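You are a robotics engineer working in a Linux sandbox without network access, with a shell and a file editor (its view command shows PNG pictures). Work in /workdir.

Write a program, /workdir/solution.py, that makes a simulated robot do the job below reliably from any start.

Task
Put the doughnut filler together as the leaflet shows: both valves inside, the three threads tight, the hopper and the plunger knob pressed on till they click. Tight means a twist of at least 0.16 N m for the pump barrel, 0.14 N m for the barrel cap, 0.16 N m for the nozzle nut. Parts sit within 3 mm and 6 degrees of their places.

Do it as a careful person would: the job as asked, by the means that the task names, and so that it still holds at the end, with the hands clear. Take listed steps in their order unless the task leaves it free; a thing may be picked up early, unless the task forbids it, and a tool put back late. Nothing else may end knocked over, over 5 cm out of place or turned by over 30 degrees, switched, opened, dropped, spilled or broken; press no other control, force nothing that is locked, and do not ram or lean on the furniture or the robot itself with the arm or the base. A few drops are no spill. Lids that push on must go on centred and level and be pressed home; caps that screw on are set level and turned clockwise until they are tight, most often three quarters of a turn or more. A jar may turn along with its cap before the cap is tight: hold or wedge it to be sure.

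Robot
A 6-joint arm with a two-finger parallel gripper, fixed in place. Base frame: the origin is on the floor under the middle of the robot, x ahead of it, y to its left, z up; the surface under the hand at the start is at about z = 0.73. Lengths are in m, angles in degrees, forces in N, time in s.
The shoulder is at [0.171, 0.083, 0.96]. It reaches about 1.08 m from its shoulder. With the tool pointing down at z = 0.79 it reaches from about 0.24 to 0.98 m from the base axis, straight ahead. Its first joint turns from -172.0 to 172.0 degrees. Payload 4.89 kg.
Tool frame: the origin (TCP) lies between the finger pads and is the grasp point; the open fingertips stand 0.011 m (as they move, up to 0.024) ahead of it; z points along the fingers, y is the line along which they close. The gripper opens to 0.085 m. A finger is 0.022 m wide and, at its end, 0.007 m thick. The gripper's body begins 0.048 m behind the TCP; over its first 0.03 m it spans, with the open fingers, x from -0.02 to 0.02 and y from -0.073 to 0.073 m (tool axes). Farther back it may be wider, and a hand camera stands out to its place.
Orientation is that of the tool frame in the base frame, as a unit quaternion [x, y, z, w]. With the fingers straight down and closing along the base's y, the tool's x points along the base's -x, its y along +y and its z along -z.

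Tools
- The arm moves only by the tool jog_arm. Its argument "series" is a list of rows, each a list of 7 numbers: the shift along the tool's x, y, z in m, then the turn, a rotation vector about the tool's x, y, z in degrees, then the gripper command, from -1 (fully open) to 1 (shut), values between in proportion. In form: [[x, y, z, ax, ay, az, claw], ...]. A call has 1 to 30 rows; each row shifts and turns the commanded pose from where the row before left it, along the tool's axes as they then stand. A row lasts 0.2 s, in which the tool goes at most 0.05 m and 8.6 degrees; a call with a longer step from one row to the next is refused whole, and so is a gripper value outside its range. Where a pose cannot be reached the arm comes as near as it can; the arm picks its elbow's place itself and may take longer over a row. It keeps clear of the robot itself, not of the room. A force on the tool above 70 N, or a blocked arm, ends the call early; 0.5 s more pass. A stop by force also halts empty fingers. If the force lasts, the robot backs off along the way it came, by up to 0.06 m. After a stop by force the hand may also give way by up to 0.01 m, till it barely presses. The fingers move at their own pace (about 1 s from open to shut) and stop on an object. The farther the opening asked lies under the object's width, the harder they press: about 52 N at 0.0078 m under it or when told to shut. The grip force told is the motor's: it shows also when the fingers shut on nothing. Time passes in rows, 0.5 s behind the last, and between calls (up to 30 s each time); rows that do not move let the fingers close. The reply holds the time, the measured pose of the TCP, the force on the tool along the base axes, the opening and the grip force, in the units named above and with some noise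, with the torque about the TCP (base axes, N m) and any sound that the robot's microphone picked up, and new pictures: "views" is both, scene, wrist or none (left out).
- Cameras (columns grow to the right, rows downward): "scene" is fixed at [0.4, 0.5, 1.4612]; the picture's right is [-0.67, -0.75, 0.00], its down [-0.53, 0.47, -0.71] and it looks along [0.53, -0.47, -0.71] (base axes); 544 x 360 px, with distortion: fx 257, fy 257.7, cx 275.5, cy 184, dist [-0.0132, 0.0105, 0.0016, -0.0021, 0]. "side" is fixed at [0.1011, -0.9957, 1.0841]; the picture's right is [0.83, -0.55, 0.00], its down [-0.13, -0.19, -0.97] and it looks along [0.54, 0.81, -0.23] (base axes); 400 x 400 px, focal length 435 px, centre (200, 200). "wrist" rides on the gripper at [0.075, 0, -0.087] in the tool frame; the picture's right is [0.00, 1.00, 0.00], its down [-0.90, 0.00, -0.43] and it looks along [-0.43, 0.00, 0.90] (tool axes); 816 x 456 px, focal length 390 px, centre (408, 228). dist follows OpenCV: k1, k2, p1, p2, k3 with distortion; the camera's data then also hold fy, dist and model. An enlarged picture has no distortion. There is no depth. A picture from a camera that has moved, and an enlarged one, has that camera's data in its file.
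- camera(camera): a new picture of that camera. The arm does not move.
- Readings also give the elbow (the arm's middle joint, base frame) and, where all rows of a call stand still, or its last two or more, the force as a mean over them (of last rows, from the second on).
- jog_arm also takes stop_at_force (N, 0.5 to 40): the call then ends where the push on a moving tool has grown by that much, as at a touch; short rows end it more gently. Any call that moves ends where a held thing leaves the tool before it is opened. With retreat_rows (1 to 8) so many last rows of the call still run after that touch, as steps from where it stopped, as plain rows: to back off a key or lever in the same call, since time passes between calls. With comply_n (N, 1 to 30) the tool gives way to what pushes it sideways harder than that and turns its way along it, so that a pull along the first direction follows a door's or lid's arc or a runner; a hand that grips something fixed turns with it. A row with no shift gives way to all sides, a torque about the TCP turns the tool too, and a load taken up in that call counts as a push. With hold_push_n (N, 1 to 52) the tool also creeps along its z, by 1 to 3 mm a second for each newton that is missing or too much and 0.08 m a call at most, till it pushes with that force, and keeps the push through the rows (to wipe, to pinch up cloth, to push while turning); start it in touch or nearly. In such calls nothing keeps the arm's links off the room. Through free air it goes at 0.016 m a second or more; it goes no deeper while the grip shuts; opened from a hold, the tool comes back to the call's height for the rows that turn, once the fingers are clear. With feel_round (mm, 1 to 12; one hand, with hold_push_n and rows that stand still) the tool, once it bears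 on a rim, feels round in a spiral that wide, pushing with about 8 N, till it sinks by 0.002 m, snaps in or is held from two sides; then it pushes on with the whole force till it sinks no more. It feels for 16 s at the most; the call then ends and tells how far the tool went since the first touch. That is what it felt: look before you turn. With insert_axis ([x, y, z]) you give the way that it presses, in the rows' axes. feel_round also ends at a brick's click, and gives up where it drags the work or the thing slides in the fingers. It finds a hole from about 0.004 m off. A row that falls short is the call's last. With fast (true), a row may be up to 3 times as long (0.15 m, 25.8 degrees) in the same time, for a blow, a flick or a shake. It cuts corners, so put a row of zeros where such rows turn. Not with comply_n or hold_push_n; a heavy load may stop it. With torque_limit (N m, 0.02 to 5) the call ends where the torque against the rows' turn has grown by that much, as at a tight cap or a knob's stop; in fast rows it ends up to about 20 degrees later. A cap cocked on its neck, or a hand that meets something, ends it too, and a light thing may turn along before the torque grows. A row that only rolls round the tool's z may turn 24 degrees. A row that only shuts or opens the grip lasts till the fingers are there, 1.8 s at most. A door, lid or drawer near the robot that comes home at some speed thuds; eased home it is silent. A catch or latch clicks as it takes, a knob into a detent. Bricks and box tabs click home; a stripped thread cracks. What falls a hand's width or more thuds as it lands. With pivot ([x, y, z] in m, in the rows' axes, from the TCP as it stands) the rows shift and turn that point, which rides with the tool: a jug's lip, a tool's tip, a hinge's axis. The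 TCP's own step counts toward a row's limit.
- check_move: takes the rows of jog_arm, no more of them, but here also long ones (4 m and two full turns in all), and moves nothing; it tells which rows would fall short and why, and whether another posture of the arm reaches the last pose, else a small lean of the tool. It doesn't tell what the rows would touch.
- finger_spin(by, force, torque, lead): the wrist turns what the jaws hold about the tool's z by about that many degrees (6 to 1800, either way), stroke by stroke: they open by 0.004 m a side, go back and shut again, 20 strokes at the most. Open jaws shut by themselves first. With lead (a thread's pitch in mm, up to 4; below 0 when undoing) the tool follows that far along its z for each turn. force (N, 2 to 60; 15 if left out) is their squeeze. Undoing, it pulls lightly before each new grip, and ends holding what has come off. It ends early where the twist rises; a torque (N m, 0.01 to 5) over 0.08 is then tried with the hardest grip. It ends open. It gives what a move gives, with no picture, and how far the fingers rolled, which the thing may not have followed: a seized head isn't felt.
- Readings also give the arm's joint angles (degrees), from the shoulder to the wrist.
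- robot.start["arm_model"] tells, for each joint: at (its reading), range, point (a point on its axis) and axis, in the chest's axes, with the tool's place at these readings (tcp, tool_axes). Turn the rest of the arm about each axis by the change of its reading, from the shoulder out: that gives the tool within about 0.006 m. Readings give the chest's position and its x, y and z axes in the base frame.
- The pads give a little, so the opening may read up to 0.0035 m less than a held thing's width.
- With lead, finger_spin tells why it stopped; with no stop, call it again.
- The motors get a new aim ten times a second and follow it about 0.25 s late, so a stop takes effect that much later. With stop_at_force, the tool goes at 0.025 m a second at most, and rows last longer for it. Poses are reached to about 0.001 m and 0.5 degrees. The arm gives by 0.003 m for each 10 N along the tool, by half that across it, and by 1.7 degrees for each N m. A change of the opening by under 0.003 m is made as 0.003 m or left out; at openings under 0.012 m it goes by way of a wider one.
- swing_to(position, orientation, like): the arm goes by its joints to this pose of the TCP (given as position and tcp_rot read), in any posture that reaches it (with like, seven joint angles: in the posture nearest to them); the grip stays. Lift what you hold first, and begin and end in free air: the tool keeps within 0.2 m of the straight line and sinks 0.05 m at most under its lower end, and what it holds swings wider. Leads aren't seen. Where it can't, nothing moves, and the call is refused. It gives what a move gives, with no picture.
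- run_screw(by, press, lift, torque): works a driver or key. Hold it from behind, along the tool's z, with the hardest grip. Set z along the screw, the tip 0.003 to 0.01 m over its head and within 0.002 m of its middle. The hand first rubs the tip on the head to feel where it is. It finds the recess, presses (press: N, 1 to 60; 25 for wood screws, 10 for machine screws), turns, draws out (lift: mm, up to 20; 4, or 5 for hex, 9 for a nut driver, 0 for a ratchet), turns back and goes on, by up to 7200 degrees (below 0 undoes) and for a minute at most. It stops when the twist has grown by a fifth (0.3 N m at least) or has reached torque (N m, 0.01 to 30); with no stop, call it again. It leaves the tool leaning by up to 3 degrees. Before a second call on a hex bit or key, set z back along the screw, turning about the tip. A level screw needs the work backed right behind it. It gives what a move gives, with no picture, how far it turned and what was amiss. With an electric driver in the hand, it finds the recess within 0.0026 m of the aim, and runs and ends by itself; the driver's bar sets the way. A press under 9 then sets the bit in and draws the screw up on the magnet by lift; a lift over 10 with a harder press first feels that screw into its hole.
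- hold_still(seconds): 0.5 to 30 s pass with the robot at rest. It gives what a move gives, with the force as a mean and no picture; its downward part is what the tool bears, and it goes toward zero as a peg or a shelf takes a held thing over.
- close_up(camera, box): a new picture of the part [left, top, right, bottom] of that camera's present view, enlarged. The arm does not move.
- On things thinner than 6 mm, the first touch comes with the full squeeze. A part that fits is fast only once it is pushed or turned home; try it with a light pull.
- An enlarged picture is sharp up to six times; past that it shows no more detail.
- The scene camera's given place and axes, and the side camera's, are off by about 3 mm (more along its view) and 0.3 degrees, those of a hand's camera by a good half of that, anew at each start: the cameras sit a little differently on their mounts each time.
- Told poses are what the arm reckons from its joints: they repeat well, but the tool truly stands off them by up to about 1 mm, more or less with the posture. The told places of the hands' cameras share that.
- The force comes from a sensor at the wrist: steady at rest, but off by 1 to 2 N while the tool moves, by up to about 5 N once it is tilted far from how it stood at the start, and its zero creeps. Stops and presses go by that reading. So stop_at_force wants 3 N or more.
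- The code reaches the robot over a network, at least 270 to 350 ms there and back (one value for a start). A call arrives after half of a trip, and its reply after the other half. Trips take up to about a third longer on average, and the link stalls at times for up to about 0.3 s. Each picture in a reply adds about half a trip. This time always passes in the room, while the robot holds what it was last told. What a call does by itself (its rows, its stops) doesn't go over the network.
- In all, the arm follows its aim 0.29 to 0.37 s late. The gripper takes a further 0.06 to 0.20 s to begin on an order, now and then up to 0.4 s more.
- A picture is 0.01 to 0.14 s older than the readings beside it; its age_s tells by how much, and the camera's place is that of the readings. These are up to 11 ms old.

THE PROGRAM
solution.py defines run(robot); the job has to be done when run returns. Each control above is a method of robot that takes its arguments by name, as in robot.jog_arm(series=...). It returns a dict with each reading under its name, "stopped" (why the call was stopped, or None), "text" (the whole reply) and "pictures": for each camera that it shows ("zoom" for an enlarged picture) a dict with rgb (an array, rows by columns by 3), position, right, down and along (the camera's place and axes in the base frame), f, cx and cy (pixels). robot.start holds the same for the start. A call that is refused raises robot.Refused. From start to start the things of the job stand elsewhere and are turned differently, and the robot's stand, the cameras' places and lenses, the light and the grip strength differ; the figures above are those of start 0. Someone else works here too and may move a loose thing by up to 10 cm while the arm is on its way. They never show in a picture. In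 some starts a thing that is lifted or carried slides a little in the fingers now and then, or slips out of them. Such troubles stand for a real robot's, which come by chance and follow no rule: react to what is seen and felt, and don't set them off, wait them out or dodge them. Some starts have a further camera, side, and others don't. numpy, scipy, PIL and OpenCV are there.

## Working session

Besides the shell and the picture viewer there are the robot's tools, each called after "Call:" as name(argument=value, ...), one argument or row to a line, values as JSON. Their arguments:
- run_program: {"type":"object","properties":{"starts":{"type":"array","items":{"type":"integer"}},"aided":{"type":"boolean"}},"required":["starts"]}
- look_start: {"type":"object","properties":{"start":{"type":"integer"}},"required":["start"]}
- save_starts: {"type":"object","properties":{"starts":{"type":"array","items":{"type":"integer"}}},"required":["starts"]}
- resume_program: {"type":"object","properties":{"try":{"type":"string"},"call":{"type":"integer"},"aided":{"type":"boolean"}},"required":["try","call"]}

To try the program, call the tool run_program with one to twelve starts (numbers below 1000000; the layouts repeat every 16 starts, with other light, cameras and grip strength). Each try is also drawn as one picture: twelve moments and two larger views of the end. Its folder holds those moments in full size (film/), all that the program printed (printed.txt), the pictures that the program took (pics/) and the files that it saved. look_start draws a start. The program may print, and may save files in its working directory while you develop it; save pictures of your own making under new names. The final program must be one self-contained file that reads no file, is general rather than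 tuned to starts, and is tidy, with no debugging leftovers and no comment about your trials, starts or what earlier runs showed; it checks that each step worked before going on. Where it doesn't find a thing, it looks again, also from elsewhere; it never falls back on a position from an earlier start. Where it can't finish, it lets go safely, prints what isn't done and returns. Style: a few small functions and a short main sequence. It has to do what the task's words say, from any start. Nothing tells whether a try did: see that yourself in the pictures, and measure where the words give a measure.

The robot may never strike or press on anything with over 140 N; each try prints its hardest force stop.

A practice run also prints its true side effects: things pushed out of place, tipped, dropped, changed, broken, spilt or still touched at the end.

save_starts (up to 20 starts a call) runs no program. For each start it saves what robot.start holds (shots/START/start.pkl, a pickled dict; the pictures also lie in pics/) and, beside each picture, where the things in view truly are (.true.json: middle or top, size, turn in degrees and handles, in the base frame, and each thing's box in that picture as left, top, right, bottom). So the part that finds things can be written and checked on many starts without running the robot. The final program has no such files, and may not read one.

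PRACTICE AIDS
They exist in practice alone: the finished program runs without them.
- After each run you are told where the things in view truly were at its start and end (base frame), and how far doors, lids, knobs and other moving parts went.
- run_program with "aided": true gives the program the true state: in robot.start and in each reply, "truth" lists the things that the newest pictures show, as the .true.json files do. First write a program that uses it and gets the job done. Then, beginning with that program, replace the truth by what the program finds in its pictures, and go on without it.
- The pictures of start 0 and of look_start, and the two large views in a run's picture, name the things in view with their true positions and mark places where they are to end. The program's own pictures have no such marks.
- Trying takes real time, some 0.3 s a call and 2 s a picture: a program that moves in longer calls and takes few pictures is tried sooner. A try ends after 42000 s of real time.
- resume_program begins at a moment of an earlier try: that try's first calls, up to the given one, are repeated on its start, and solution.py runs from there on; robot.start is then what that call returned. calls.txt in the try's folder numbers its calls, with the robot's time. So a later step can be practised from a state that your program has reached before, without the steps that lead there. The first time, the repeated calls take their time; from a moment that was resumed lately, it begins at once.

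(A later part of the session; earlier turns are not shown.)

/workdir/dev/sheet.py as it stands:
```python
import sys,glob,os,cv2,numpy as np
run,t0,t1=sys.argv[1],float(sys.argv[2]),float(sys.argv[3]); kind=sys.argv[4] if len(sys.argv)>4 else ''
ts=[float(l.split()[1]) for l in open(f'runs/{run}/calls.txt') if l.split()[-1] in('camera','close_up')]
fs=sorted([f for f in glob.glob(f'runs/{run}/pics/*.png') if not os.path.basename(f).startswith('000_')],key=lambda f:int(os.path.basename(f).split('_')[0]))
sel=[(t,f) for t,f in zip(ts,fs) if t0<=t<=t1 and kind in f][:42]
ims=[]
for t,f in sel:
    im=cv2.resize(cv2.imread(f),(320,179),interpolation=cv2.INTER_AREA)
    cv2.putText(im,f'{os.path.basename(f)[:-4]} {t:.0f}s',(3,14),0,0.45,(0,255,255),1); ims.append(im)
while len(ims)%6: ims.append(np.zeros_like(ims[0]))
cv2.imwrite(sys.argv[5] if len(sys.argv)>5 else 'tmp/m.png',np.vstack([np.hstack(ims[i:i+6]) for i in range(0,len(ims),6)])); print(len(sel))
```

```bash
cd /workdir; python3 dev/sheet.py 051_start224 270 450 zoom tmp/m.png
```

```text
6
```

View /workdir/tmp/m.png

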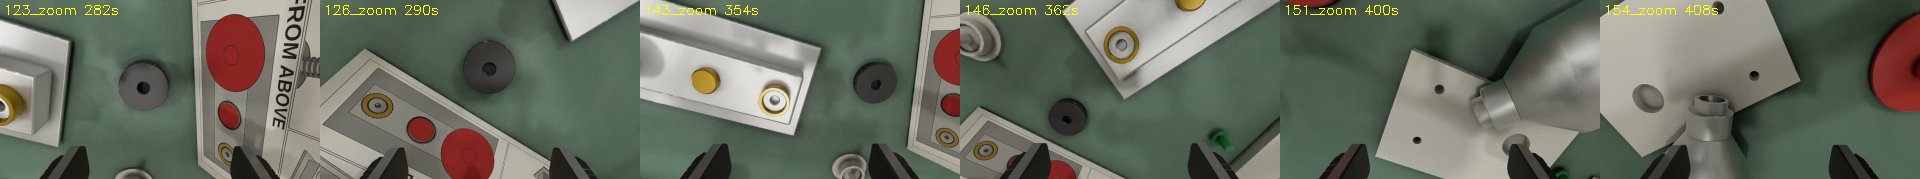

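Call:
run_program(
  starts=[225,226,227,228,229,230,231,232],
)

```text
start 225: the program ran to its end; ended at 2309 s after 1128 calls; force stops 0; side effects: none; picture: runs/052_start225/film.png
truly, at the start (base frame, m): filler base middle [0.589, -0.117, 0.76], turned -6.0 degrees; valve middle [0.558, -0.23, 0.748], turned -6.0 degrees; valve middle [0.62, 0.262, 0.748], turned 168.0 degrees; piston middle [0.598, -0.506, 0.791], turned -80.0 degrees; return spring middle [0.382, -0.195, 0.745], turned 36.0 degrees; filling nozzle middle [0.479, -0.391, 0.772], turned 97.0 degrees; hopper lid middle [0.395, 0.131, 0.747], turned -122.0 degrees; pump barrel middle [0.491, -0.275, 0.749], turned -53.0 degrees; barrel cap middle [0.569, -0.368, 0.738], turned 145.0 degrees; plunger knob middle [0.627, -0.587, 0.744], turned -139.0 degrees; nozzle nut middle [0.501, -0.48, 0.738], turned -124.0 degrees; hopper middle [0.678, 0.148, 0.776], turned -160.0 degrees; draining board middle [0.617, 0.056, 0.739], turned -86.0 degrees; leaflet middle [0.855, -0.236, 0.863], turned -85.0 degrees
truly, at the end (base frame, m): filler base middle [0.589, -0.117, 0.76], turned -6.0 degrees; valve middle [0.514, -0.109, 0.789], turned 3.0 degrees; valve middle [0.673, -0.126, 0.789], turned -161.0 degrees; piston middle [0.601, -0.118, 0.837], turned -60.0 degrees; return spring middle [0.601, -0.118, 0.866], turned 56.0 degrees; filling nozzle middle [0.673, -0.126, 0.827], turned 139.0 degrees; hopper lid middle [0.514, -0.109, 0.921], turned -72.0 degrees; pump barrel middle [0.601, -0.118, 0.808], turned 54.0 degrees; barrel cap middle [0.601, -0.118, 0.843], turned -121.0 degrees; plunger knob middle [0.601, -0.118, 0.898], turned -149.0 degrees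; nozzle nut middle [0.673, -0.126, 0.784], turned 35.0 degrees; hopper middle [0.514, -0.109, 0.846], turned 49.0 degrees; draining board middle [0.617, 0.056, 0.739], turned -86.0 degrees; leaflet middle [0.855, -0.236, 0.863], turned -85.0 degrees

start 226: the program ran to its end; ended at 2210 s after 1190 calls; force stops 0; side effects: none; picture: runs/052_start226/film.png
truly, at the start (base frame, m): filler base middle [0.579, -0.228, 0.76], turned -90.0 degrees; valve middle [0.392, 0.01, 0.748], turned 29.0 degrees; valve middle [0.349, -0.273, 0.748], turned -141.0 degrees; piston middle [0.603, -0.472, 0.791], turned -114.0 degrees; return spring middle [0.536, -0.427, 0.745], turned -17.0 degrees; filling nozzle middle [0.624, -0.549, 0.772], turned 135.0 degrees; hopper lid middle [0.417, 0.131, 0.747], turned -74.0 degrees; pump barrel middle [0.712, -0.604, 0.749], turned 18.0 degrees; barrel cap middle [0.452, -0.468, 0.738], turned 174.0 degrees; plunger knob middle [0.68, -0.344, 0.744], turned -8.0 degrees; nozzle nut middle [0.408, -0.337, 0.738], turned 144.0 degrees; hopper middle [0.648, -0.006, 0.802], turned -86.0 degrees; draining board middle [0.604, -0.021, 0.739], turned -86.0 degrees; piston holder middle [0.603, -0.472, 0.741], turned -114.0 degrees
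truly, at the end (base frame, m): filler base middle [0.579, -0.228, 0.76], turned -90.0 degrees; valve middle [0.579, -0.152, 0.789], turned 110.0 degrees; valve middle [0.579, -0.312, 0.789], turned -120.0 degrees; piston middle [0.578, -0.24, 0.837], turned -106.0 degrees; return spring middle [0.579, -0.24, 0.866], turned -7.0 degrees; filling nozzle middle [0.579, -0.312, 0.827], turned 144.0 degrees; hopper lid middle [0.578, -0.152, 0.921], turned -104.0 degrees; pump barrel middle [0.579, -0.24, 0.808], turned -140.0 degrees; barrel cap middle [0.579, -0.24, 0.843], turned -149.0 degrees; plunger knob middle [0.578, -0.24, 0.898], turned 23.0 degrees; nozzle nut middle [0.579, -0.312, 0.784], turned -117.0 degrees; hopper middle [0.578, -0.152, 0.846], turned -112.0 degrees; draining board middle [0.605, -0.019, 0.739], turned -85.0 degrees; leaflet middle [0.855, -0.301, 0.863], turned -93.0 degrees; piston holder middle [0.603, -0.472, 0.741], turned -114.0 degrees

start 227: the program ran to its end; ended at 1982 s after 1003 calls; force stops 0; side effects: none; picture: runs/052_start227/film.png
truly, at the start (base frame, m): filler base middle [0.57, -0.112, 0.76], turned -87.0 degrees; valve middle [0.53, 0.404, 0.748], turned 141.0 degrees; valve middle [0.459, -0.108, 0.748], turned 112.0 degrees; piston middle [0.641, -0.298, 0.791], turned -107.0 degrees; return spring middle [0.535, -0.312, 0.745], turned 46.0 degrees; filling nozzle middle [0.783, -0.351, 0.772], turned -167.0 degrees; hopper lid middle [0.666, 0.305, 0.747], turned -106.0 degrees; pump barrel middle [0.508, -0.421, 0.749], turned 149.0 degrees; barrel cap middle [0.387, -0.039, 0.738], turned 39.0 degrees; plunger knob middle [0.687, -0.017, 0.744], turned 180.0 degrees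; nozzle nut middle [0.407, -0.213, 0.738], turned -92.0 degrees; hopper middle [0.636, 0.154, 0.802], turned -82.0 degrees; leaflet middle [0.855, -0.073, 0.863], turned -88.0 degrees; draining board middle [0.593, 0.136, 0.739], turned -82.0 degrees; piston holder middle [0.641, -0.298, 0.741], turned -107.0 degrees
truly, at the end (base frame, m): filler base middle [0.571, -0.112, 0.76], turned -87.0 degrees; valve middle [0.576, -0.196, 0.789], turned 81.0 degrees; valve middle [0.567, -0.036, 0.789], turned 122.0 degrees; piston middle [0.571, -0.123, 0.837], turned -97.0 degrees; return spring middle [0.571, -0.124, 0.866], turned 66.0 degrees; filling nozzle middle [0.576, -0.195, 0.827], turned -157.0 degrees; hopper lid middle [0.566, -0.036, 0.921], turned -146.0 degrees; pump barrel middle [0.571, -0.124, 0.808], turned 89.0 degrees; barrel cap middle [0.571, -0.124, 0.843], turned 172.0 degrees; plunger knob middle [0.571, -0.123, 0.898], turned 160.0 degrees; nozzle nut middle [0.576, -0.195, 0.784], turned 9.0 degrees; hopper middle [0.566, -0.036, 0.846], turned -121.0 degrees; draining board middle [0.593, 0.136, 0.739], turned -82.0 degrees; leaflet middle [0.855, -0.073, 0.863], turned -88.0 degrees; piston holder middle [0.641, -0.298, 0.741], turned -107.0 degrees

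start 228: the program ran to its end; ended at 2154 s after 1200 calls; force stops 0; side effects: none; picture: runs/052_start228/film.png
truly, at the start (base frame, m): filler base middle [0.706, 0.179, 0.76], turned 1.0 degrees; valve middle [0.562, 0.496, 0.748], turned 148.0 degrees; valve middle [0.513, 0.227, 0.748], turned -25.0 degrees; piston middle [0.756, 0.012, 0.791], turned -104.0 degrees; return spring middle [0.767, -0.148, 0.745], turned 63.0 degrees; filling nozzle middle [0.79, -0.088, 0.772], turned 175.0 degrees; hopper lid middle [0.454, 0.526, 0.747], turned 29.0 degrees; pump barrel middle [0.447, -0.058, 0.749], turned 100.0 degrees; barrel cap middle [0.586, 0.052, 0.738], turned 161.0 degrees; plunger knob middle [0.828, 0.059, 0.744], turned -172.0 degrees; nozzle nut middle [0.663, 0.02, 0.738], turned 91.0 degrees; hopper middle [0.79, 0.513, 0.775], turned 166.0 degrees; piston holder middle [0.756, 0.012, 0.741], turned -104.0 degrees; order ticket middle [0.648, -0.218, 0.769], turned -90.0 degrees; ticket holder middle [0.648, -0.218, 0.742], turned -90.0 degrees; draining board middle [0.725, 0.402, 0.739], turned -76.0 degrees
truly, at the end (base frame, m): filler base middle [0.705, 0.178, 0.76], turned 1.0 degrees; valve middle [0.63, 0.177, 0.789], turned 118.0 degrees; valve middle [0.79, 0.18, 0.789], turned -35.0 degrees; piston middle [0.717, 0.179, 0.837], turned -95.0 degrees; return spring middle [0.716, 0.179, 0.866], turned 81.0 degrees; filling nozzle middle [0.789, 0.181, 0.827], turned -167.0 degrees; hopper lid middle [0.629, 0.177, 0.921], turned -11.0 degrees; pump barrel middle [0.717, 0.179, 0.808], turned -133.0 degrees; barrel cap middle [0.717, 0.179, 0.843], turned -116.0 degrees; plunger knob middle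 [0.717, 0.179, 0.898], turned -161.0 degrees; nozzle nut middle [0.789, 0.18, 0.784], turned 46.0 degrees; hopper middle [0.629, 0.177, 0.846], turned 89.0 degrees; piston holder middle [0.756, 0.012, 0.741], turned -104.0 degrees; draining board middle [0.725, 0.402, 0.739], turned -76.0 degrees; leaflet middle [0.967, 0.215, 0.863], turned -90.0 degrees

start 229: the program ran to its end; ended at 2085 s after 1115 calls; force stops 0; side effects: none; picture: runs/052_start229/film.png
truly, at the start (base frame, m): filler base middle [0.578, -0.185, 0.76], turned -90.0 degrees; valve middle [0.401, -0.106, 0.748], turned 109.0 degrees; valve middle [0.762, 0.111, 0.748], turned -167.0 degrees; piston middle [0.636, -0.45, 0.791], turned -69.0 degrees; return spring middle [0.545, -0.369, 0.745], turned 165.0 degrees; filling nozzle middle [0.721, -0.44, 0.772], turned -171.0 degrees; hopper lid middle [0.73, 0.29, 0.747], turned -71.0 degrees; pump barrel middle [0.453, -0.191, 0.749], turned 135.0 degrees; barrel cap middle [0.48, -0.419, 0.738], turned -150.0 degrees; plunger knob middle [0.56, -0.473, 0.744], turned 102.0 degrees; nozzle nut middle [0.663, -0.353, 0.738], turned -61.0 degrees; hopper middle [0.704, -0.168, 0.77], turned -2.0 degrees; leaflet middle [0.867, -0.185, 0.863], turned -90.0 degrees; draining board middle [0.598, 0.04, 0.739], turned -90.0 degrees; piston holder middle [0.636, -0.45, 0.741], turned -69.0 degrees
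truly, at the end (base frame, m): filler base middle [0.579, -0.184, 0.76], turned -90.0 degrees; valve middle [0.579, -0.109, 0.789], turned -161.0 degrees; valve middle [0.579, -0.269, 0.789], turned 154.0 degrees; piston middle [0.578, -0.196, 0.837], turned -50.0 degrees; return spring middle [0.579, -0.196, 0.866], turned -174.0 degrees; filling nozzle middle [0.579, -0.268, 0.827], turned -171.0 degrees; hopper lid middle [0.578, -0.108, 0.921], turned -112.0 degrees; pump barrel middle [0.579, -0.196, 0.808], turned 50.0 degrees; barrel cap middle [0.579, -0.196, 0.843], turned -52.0 degrees; plunger knob middle [0.578, -0.196, 0.898], turned 121.0 degrees; nozzle nut middle [0.579, -0.268, 0.784], turned -33.0 degrees; hopper middle [0.578, -0.108, 0.846], turned 69.0 degrees; draining board middle [0.598, 0.04, 0.739], turned -90.0 degrees; leaflet middle [0.867, -0.185, 0.863], turned -90.0 degrees

start 230: the program ran to its end; ended at 2013 s after 1098 calls; force stops 0; side effects: none; picture: runs/052_start230/film.png
truly, at the start (base frame, m): filler base middle [0.735, 0.111, 0.76], turned 78.0 degrees; valve middle [0.571, 0.139, 0.748], turned 47.0 degrees; valve middle [0.615, 0.189, 0.748], turned -71.0 degrees; piston middle [0.926, -0.032, 0.791], turned -123.0 degrees; return spring middle [0.887, 0.073, 0.745], turned 60.0 degrees; filling nozzle middle [0.752, -0.125, 0.772], turned 139.0 degrees; hopper lid middle [0.677, 0.561, 0.747], turned 145.0 degrees; pump barrel middle [0.578, 0.022, 0.749], turned -8.0 degrees; barrel cap middle [0.879, -0.151, 0.738], turned -116.0 degrees; plunger knob middle [0.542, 0.237, 0.744], turned -51.0 degrees; nozzle nut middle [0.63, -0.106, 0.738], turned 19.0 degrees; hopper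 middle [0.882, 0.573, 0.77], turned -78.0 degrees
truly, at the end (base frame, m): filler base middle [0.735, 0.111, 0.76], turned 78.0 degrees; valve middle [0.719, 0.037, 0.789], turned 37.0 degrees; valve middle [0.753, 0.193, 0.789], turned -81.0 degrees; piston middle [0.737, 0.123, 0.837], turned -117.0 degrees; return spring middle [0.737, 0.123, 0.866], turned 60.0 degrees; filling nozzle middle [0.752, 0.193, 0.827], turned 159.0 degrees; hopper lid middle [0.719, 0.037, 0.921], turned 105.0 degrees; pump barrel middle [0.737, 0.123, 0.808], turned -146.0 degrees; barrel cap middle [0.737, 0.123, 0.843], turned -32.0 degrees; plunger knob middle [0.737, 0.123, 0.898], turned -61.0 degrees; nozzle nut middle [0.752, 0.194, 0.784], turned 105.0 degrees; hopper middle [0.719, 0.037, 0.846], turned 79.0 degrees; piston holder middle [0.926, -0.032, 0.741], turned -123.0 degrees; leaflet middle [1.021, 0.245, 0.863], turned -91.0 degrees; order ticket middle [0.698, -0.268, 0.769], turned -90.0 degrees; ticket holder middle [0.698, -0.268, 0.742], turned -90.0 degrees

start 231: the program ran to its end; ended at 2227 s after 1172 calls; force stops 0; side effects: none; picture: runs/052_start231/film.png
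truly, at the start (base frame, m): filler base middle [0.579, 0.139, 0.76], turned 93.0 degrees; valve middle [0.684, 0.126, 0.748], turned 96.0 degrees; valve middle [0.65, 0.587, 0.748], turned -20.0 degrees; piston middle [0.71, -0.039, 0.791], turned -98.0 degrees; return spring middle [0.329, 0.013, 0.745], turned -136.0 degrees; filling nozzle middle [0.704, 0.258, 0.772], turned -166.0 degrees; hopper lid middle [0.415, 0.648, 0.747], turned 7.0 degrees; pump barrel middle [0.415, 0.089, 0.749], turned 30.0 degrees; barrel cap middle [0.383, 0.33, 0.738], turned 28.0 degrees; plunger knob middle [0.615, -0.119, 0.744], turned -80.0 degrees; nozzle nut middle [0.535, -0.083, 0.738], turned -6.0 degrees; hopper middle [0.673, 0.38, 0.802], turned -101.0 degrees; draining board middle [0.626, 0.376, 0.739], turned -101.0 degrees
truly, at the end (base frame, m): filler base middle [0.578, 0.139, 0.76], turned 93.0 degrees; valve middle [0.583, 0.063, 0.789], turned 86.0 degrees; valve middle [0.574, 0.224, 0.789], turned -50.0 degrees; piston middle [0.578, 0.151, 0.837], turned -79.0 degrees; return spring middle [0.578, 0.152, 0.866], turned -7.0 degrees; filling nozzle middle [0.574, 0.223, 0.827], turned -125.0 degrees; hopper lid middle [0.582, 0.063, 0.921], turned -53.0 degrees; pump barrel middle [0.578, 0.151, 0.808], turned -129.0 degrees; barrel cap middle [0.578, 0.151, 0.843], turned 67.0 degrees; plunger knob middle [0.578, 0.151, 0.898], turned -48.0 degrees; nozzle nut middle [0.574, 0.223, 0.784], turned 100.0 degrees; hopper middle [0.583, 0.063, 0.846], turned -130.0 degrees; piston holder middle [0.71, -0.039, 0.741], turned -98.0 degrees; leaflet middle [0.866, 0.184, 0.863], turned -93.0 degrees; order ticket middle [0.548, -0.218, 0.769], turned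 -90.0 degrees; draining board middle [0.626, 0.376, 0.739], turned -101.0 degrees
nut: the fingers missed the nut

start 232: the program ran to its end; ended at 2095 s after 1069 calls; force stops 0; side effects: none; picture: runs/052_start232/film.png
truly, at the start (base frame, m): filler base middle [0.529, -0.253, 0.76], turned 13.0 degrees; valve middle [0.784, -0.154, 0.748], turned -143.0 degrees; valve middle [0.717, -0.234, 0.748], turned 157.0 degrees; piston middle [0.771, -0.482, 0.791], turned -71.0 degrees; return spring middle [0.576, -0.394, 0.745], turned -114.0 degrees; filling nozzle middle [0.358, -0.416, 0.772], turned -45.0 degrees; hopper lid middle [0.729, 0.138, 0.747], turned -145.0 degrees; pump barrel middle [0.645, -0.461, 0.749], turned -36.0 degrees; barrel cap middle [0.429, -0.421, 0.738], turned -4.0 degrees; plunger knob middle [0.535, -0.671, 0.744], turned -34.0 degrees; nozzle nut middle [0.716, -0.346, 0.738], turned -121.0 degrees; hopper middle [0.653, -0.068, 0.802], turned -95.0 degrees
truly, at the end (base frame, m): filler base middle [0.529, -0.254, 0.76], turned 13.0 degrees; valve middle [0.455, -0.27, 0.789], turned 167.0 degrees; valve middle [0.612, -0.235, 0.789], turned 147.0 degrees; piston middle [0.541, -0.251, 0.837], turned -72.0 degrees; return spring middle [0.54, -0.251, 0.866], turned -104.0 degrees; filling nozzle middle [0.611, -0.236, 0.827], turned -14.0 degrees; hopper lid middle [0.455, -0.27, 0.921], turned 164.0 degrees; pump barrel middle [0.541, -0.251, 0.808], turned -131.0 degrees; barrel cap middle [0.541, -0.251, 0.843], turned 74.0 degrees; plunger knob middle [0.541, -0.251, 0.898], turned -34.0 degrees; nozzle nut middle [0.611, -0.235, 0.784], turned -8.0 degrees; hopper middle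 [0.455, -0.27, 0.846], turned -120.0 degrees; draining board middle [0.608, -0.076, 0.739], turned -94.0 degrees
```

```bash
cd /workdir
python3 dev/sheet.py 051_start224 480 660 zoom tmp/a.png; python3 dev/sheet.py 051_start231 395 560 zoom tmp/b.png
python3 - <<'E'
import cv2,numpy as np,glob
cv2.imwrite('tmp/m.png',np.vstack([cv2.imread('tmp/a.png'),np.full((8,1920,3),255,np.uint8),cv2.imread('tmp/b.png')]))
ims=[]
for d in sorted(glob.glob('runs/05[12]_start*')):
    im=cv2.imread(sorted(glob.glob(d+'/film/*.png'))[-1]); im=cv2.resize(im,(453,300),interpolation=cv2.INTER_AREA)
    cv2.putText(im,d[-3:],(4,290),0,0.7,(0,255,255),2); ims.append(im)
cv2.imwrite('tmp/m2.png',np.vstack([np.hstack(ims[i:i+4]) for i in range(0,16,4)]))
E
cmp solution.py runs/052_start232/solution.py && cmp solution.py runs/051_start217/solution.py && echo "same file"; grep -nE "^\s*#" solution.py | cut -c1-150; grep -nE "print\(|pickle|open\(|truth|^import|^from" solution.py
```

```text
15
same file
20:# ---------------------------------------------------------------- frames (4 x 4 matrices)
82:# ---------------------------------------------------------------- solids (given in mm)
172:# ---------------------------------------------------------------- the things on the bench
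250:# ---------------------------------------------------------------- fitting a thing's edges to pictures
399:# ---------------------------------------------------------------- finding the things on the bench
405:# Colour, and the tilts at which a thing rests on the bench; the first ones are the usual ones.
414:# Tilts at which a long part may lean on something after a fall.
417:# Where in another thing a part may stand.
635:# ---------------------------------------------------------------- the arm
775:# ---------------------------------------------------------------- keeping clear of things
827:# ---------------------------------------------------------------- getting about and keeping track of things
1026:# ---------------------------------------------------------------- taking, carrying and fitting parts
1028:# The fingers' middle line crosses the part's axis at height, or passes it at side, and ends inset beyond (mm).
1447:# ---------------------------------------------------------------- the job
1449:# Heights of the part's foot over the bench (mm): where it meets its mate and where it ends. Lowered with force (N),
1450:# it may still be slack (mm) above its seat. That is taken up by fix, which turns the hand by up to sweep.
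2:from collections import Counter, namedtuple
3:from contextlib import suppress
4:from functools import cache, lru_cache
5:from itertools import islice, product
7:import cv2
8:import numpy as np
9:from scipy.spatial.transform import Rotation
1474:        print(f"{part.kind}: {trouble}")
1499:            print(f"{step.kind}: {trouble}")
1519:        print(f"Stopped: {trouble}. Not done:", ", ".join(step.kind for step in STEPS[len(fitter.mounted):]))Traceback (most recent call last):
  File "/workdir/dev/sheet.py", line 3, in <module>
    ts=[float(l.split()[1]) for l in open(f'runs/{run}/calls.txt') if l.split()[-1] in('camera','close_up')]
                                     ~~~~^^^^^^^^^^^^^^^^^^^^^^^^^
FileNotFoundError: [Errno 2] No such file or directory: 'runs/051_start231/calls.txt'
Traceback (most recent call last):
  File "<stdin>", line 2, in <module>
ValueError: all the input array dimensions except for the concatenation axis must match exactly, but along dimension 1, the array at index 0 has size 1920 and the array at index 2 has size 560
```

View /workdir/tmp/m.png

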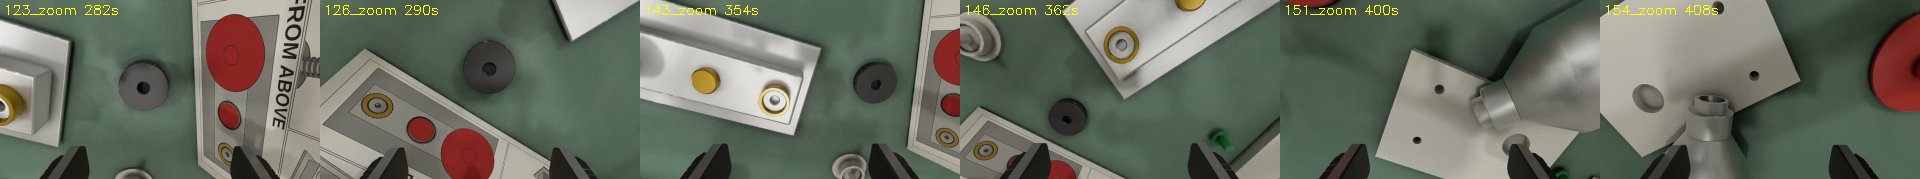

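View /workdir/tmp/m2.png

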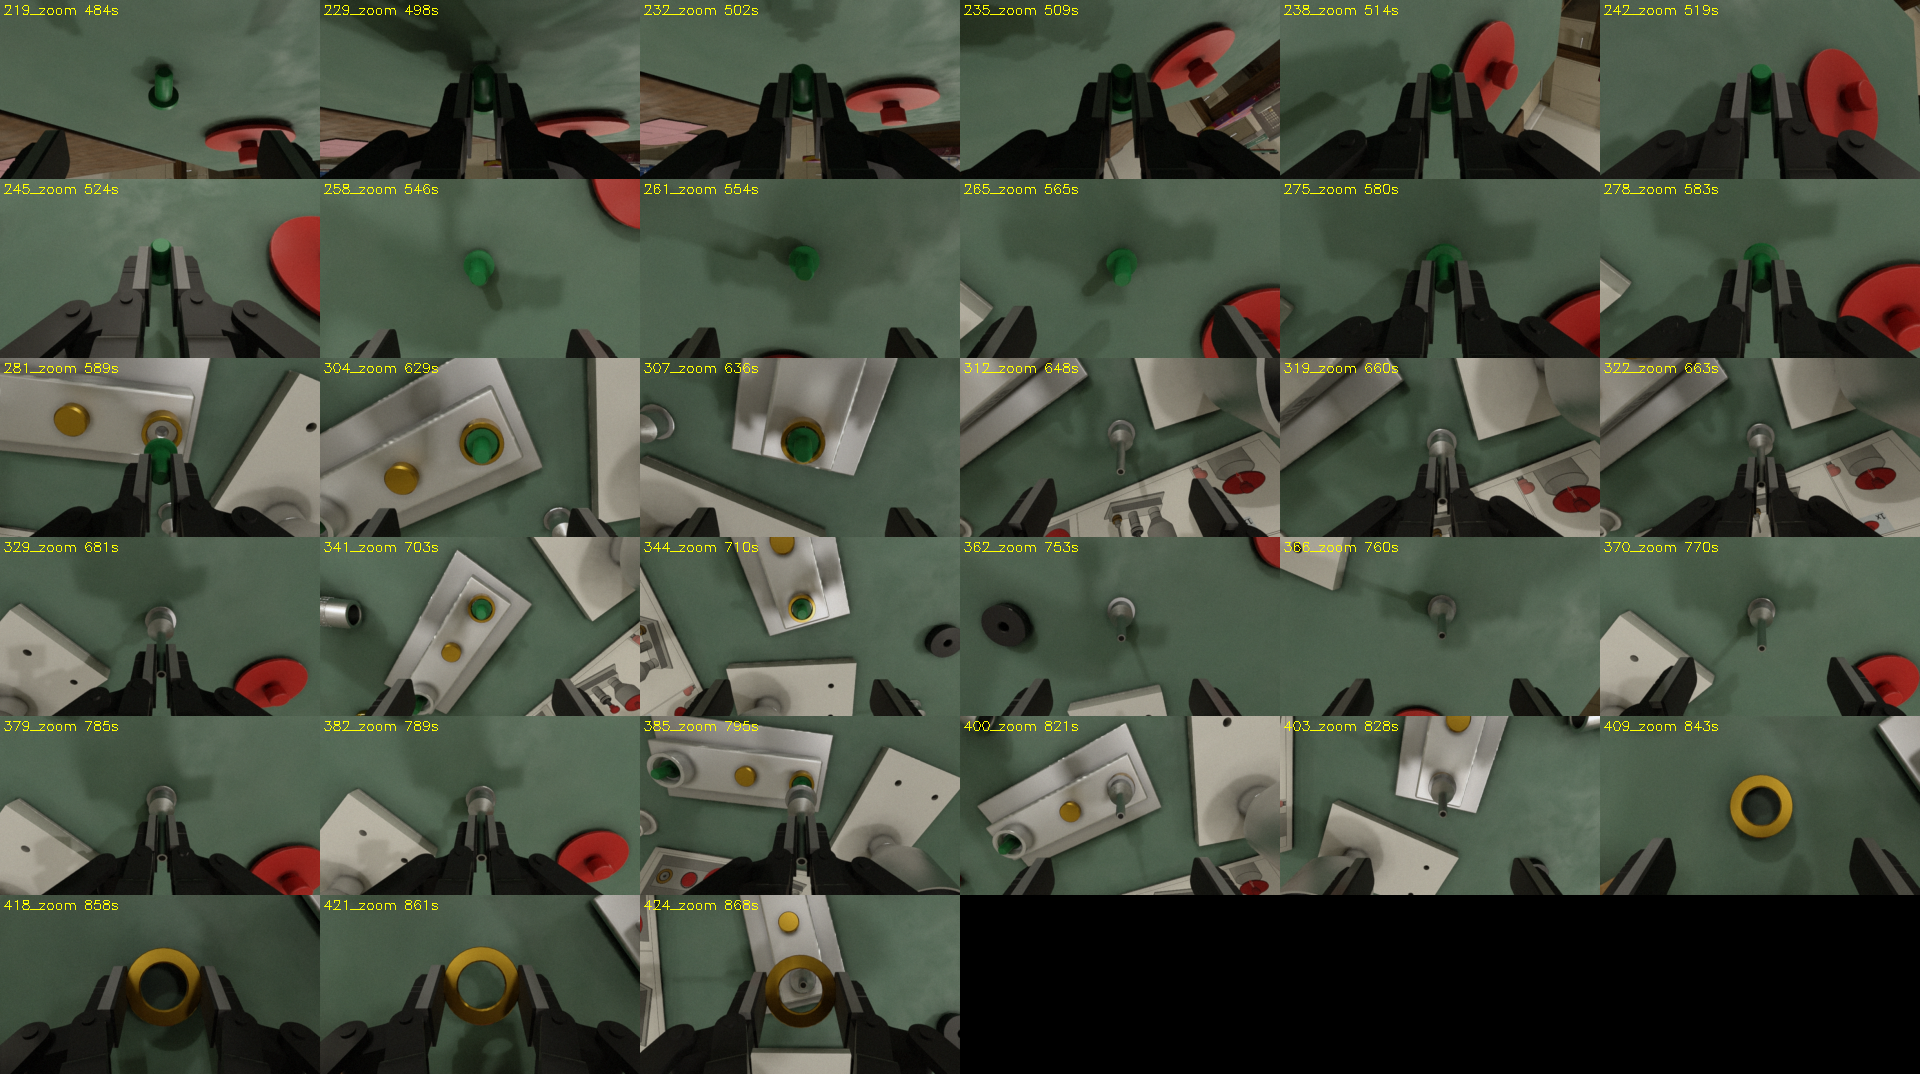

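```bash
cd /workdir; python3 dev/sheet.py 052_start231 400 560 zoom tmp/b.png
python3 - <<'E'
import cv2,numpy as np,glob
cv2.imwrite('tmp/valve224.png',np.vstack([cv2.imread('tmp/a.png'),np.full((8,1920,3),255,np.uint8),cv2.imread('tmp/b.png')]))
ims=[]
for d in sorted(glob.glob('runs/05[12]_start*')):
    im=cv2.imread(sorted(glob.glob(d+'/film/*.png'))[-1]); im=cv2.resize(im,(453,300),interpolation=cv2.INTER_AREA)
    cv2.putText(im,d[-3:],(4,290),0,0.7,(0,255,255),2); ims.append(im)
cv2.imwrite('tmp/ends.png',np.vstack([np.hstack(ims[i:i+4]) for i in range(0,16,4)]))
E
```

```text
8
```

View /workdir/tmp/valve224.png

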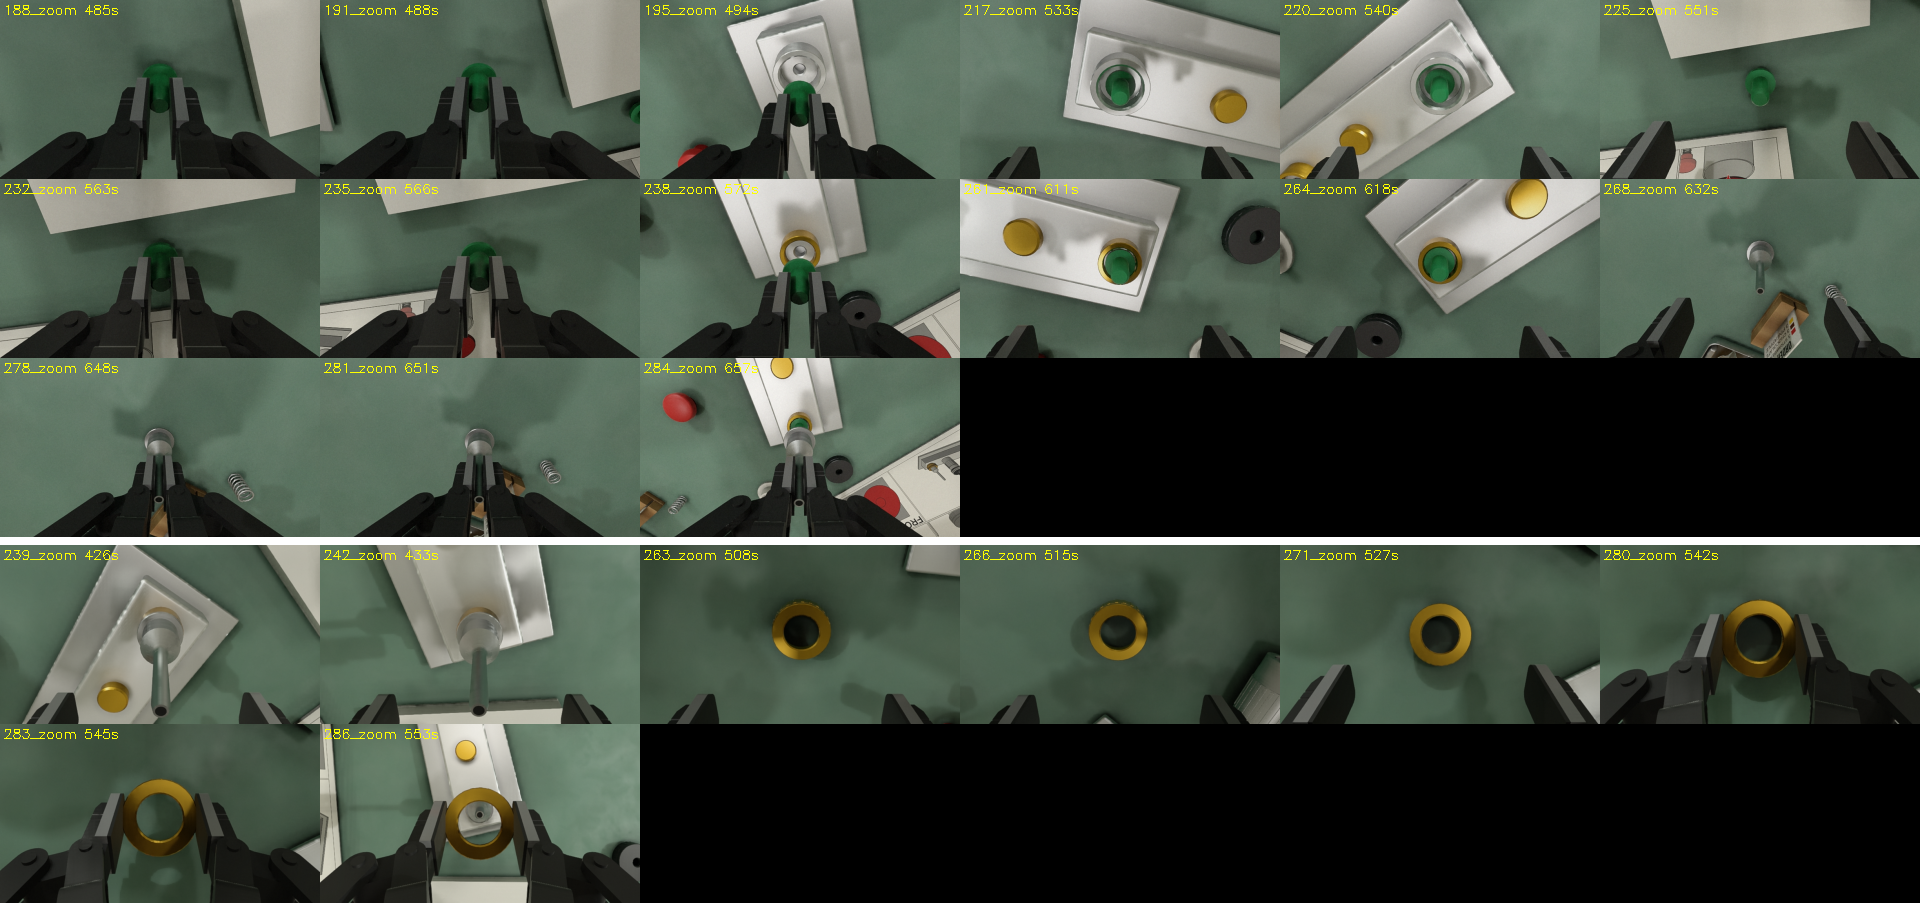

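View /workdir/tmp/ends.png

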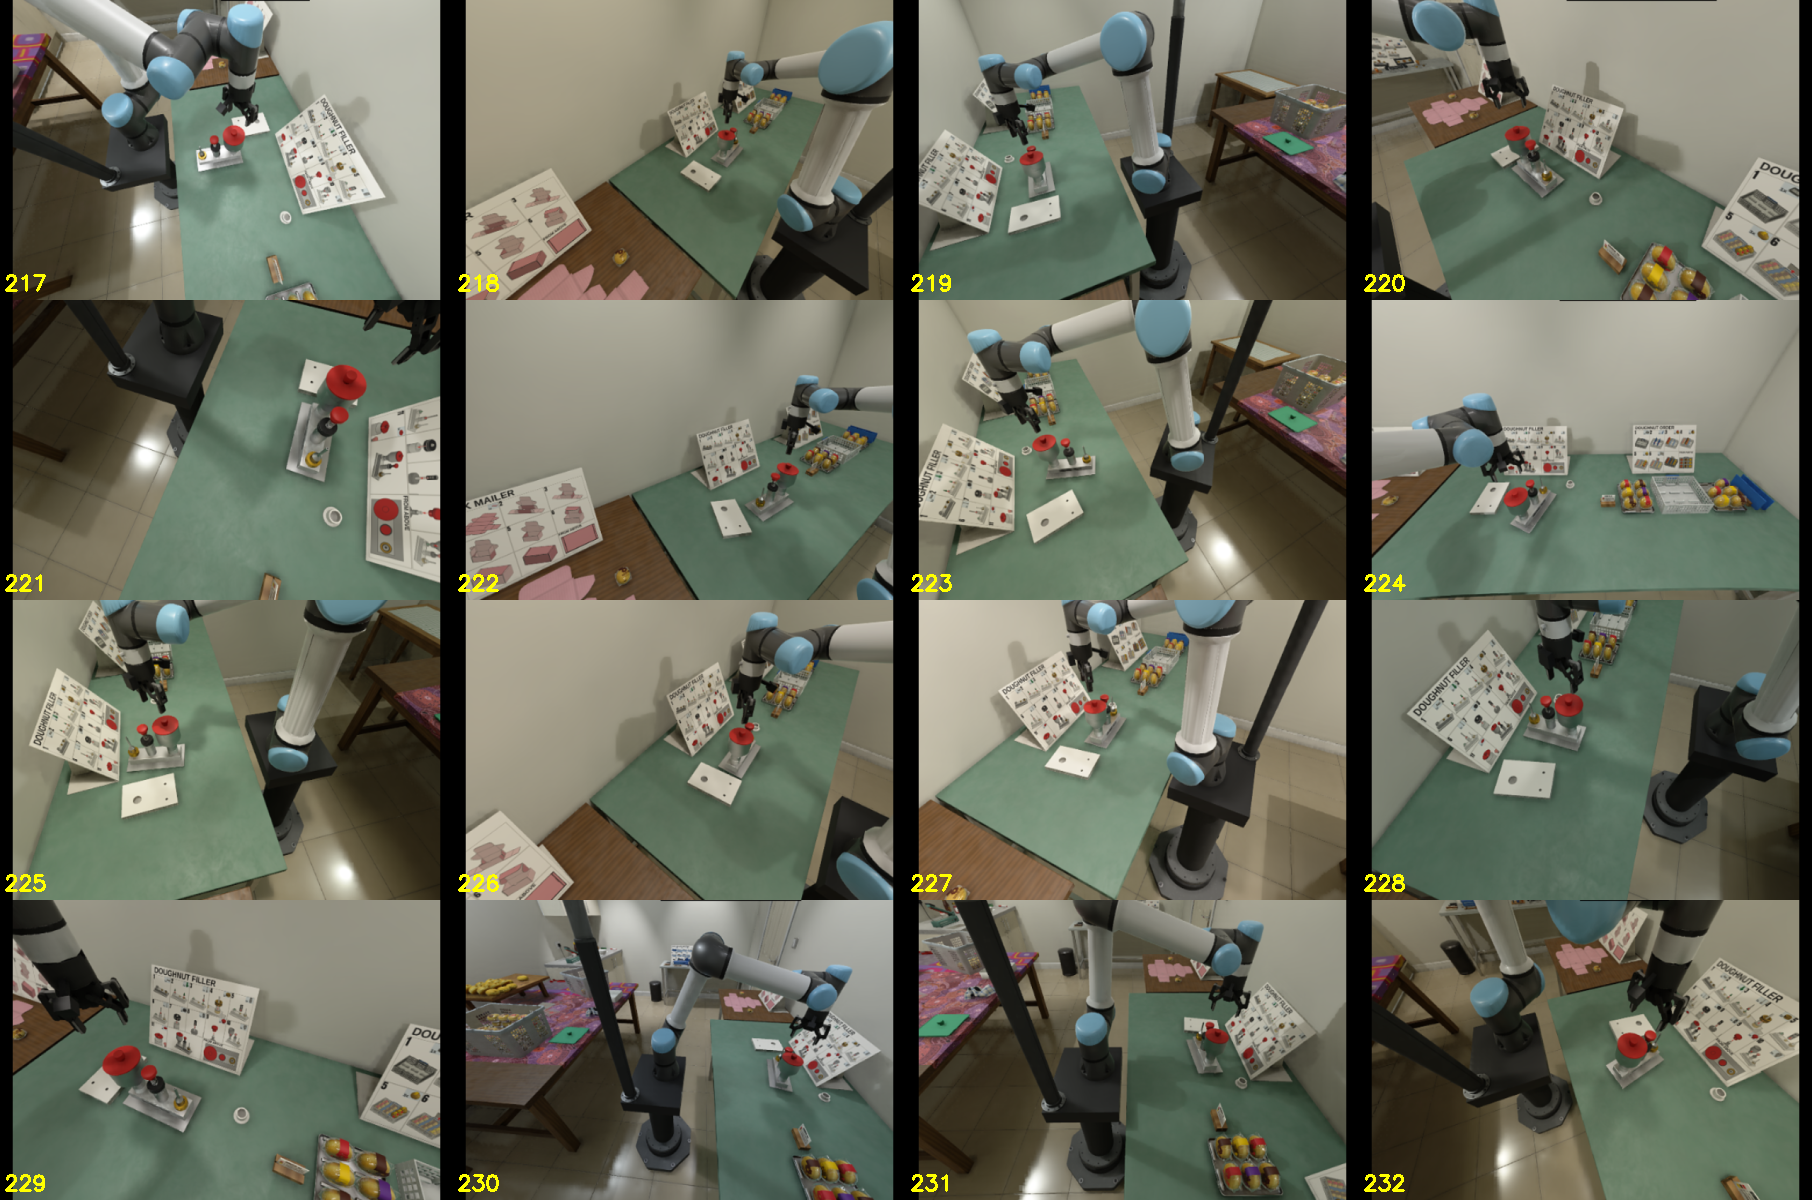

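```bash
cd /workdir && python3 -m py_compile solution.py && wc -l solution.py && md5sum solution.py && grep -nE "open\(|imread|np\.load|pickle|truth|imwrite|\.save\(" solution.py; grep -nE "^(import|from) " solution.py; sed -n '/^def run/,$p' solution.py; ls -l solution.py
```

```text
1521 solution.py
09e0d9b3ee9782f5fb16bc353d08f23f  solution.py
2:from collections import Counter, namedtuple
3:from contextlib import suppress
4:from functools import cache, lru_cache
5:from itertools import islice, product
7:import cv2
8:import numpy as np
9:from scipy.spatial.transform import Rotation
def run(robot):
    fitter = Fitter(robot)
    try:
        fitter.take_stock([*list(LOOKS)[1:], "valve"])
        make_room(fitter, fitter.spare("hopper"))
        for step in STEPS:
            mount(fitter, step)
    except (Trouble, robot.Refused) as trouble:
        print(f"Stopped: {trouble}. Not done:", ", ".join(step.kind for step in STEPS[len(fitter.mounted):]))
        with suppress(robot.Refused):
            fitter.let_go()
-rw-r--r-- 1 agent agent 74056 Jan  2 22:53 solution.py
```

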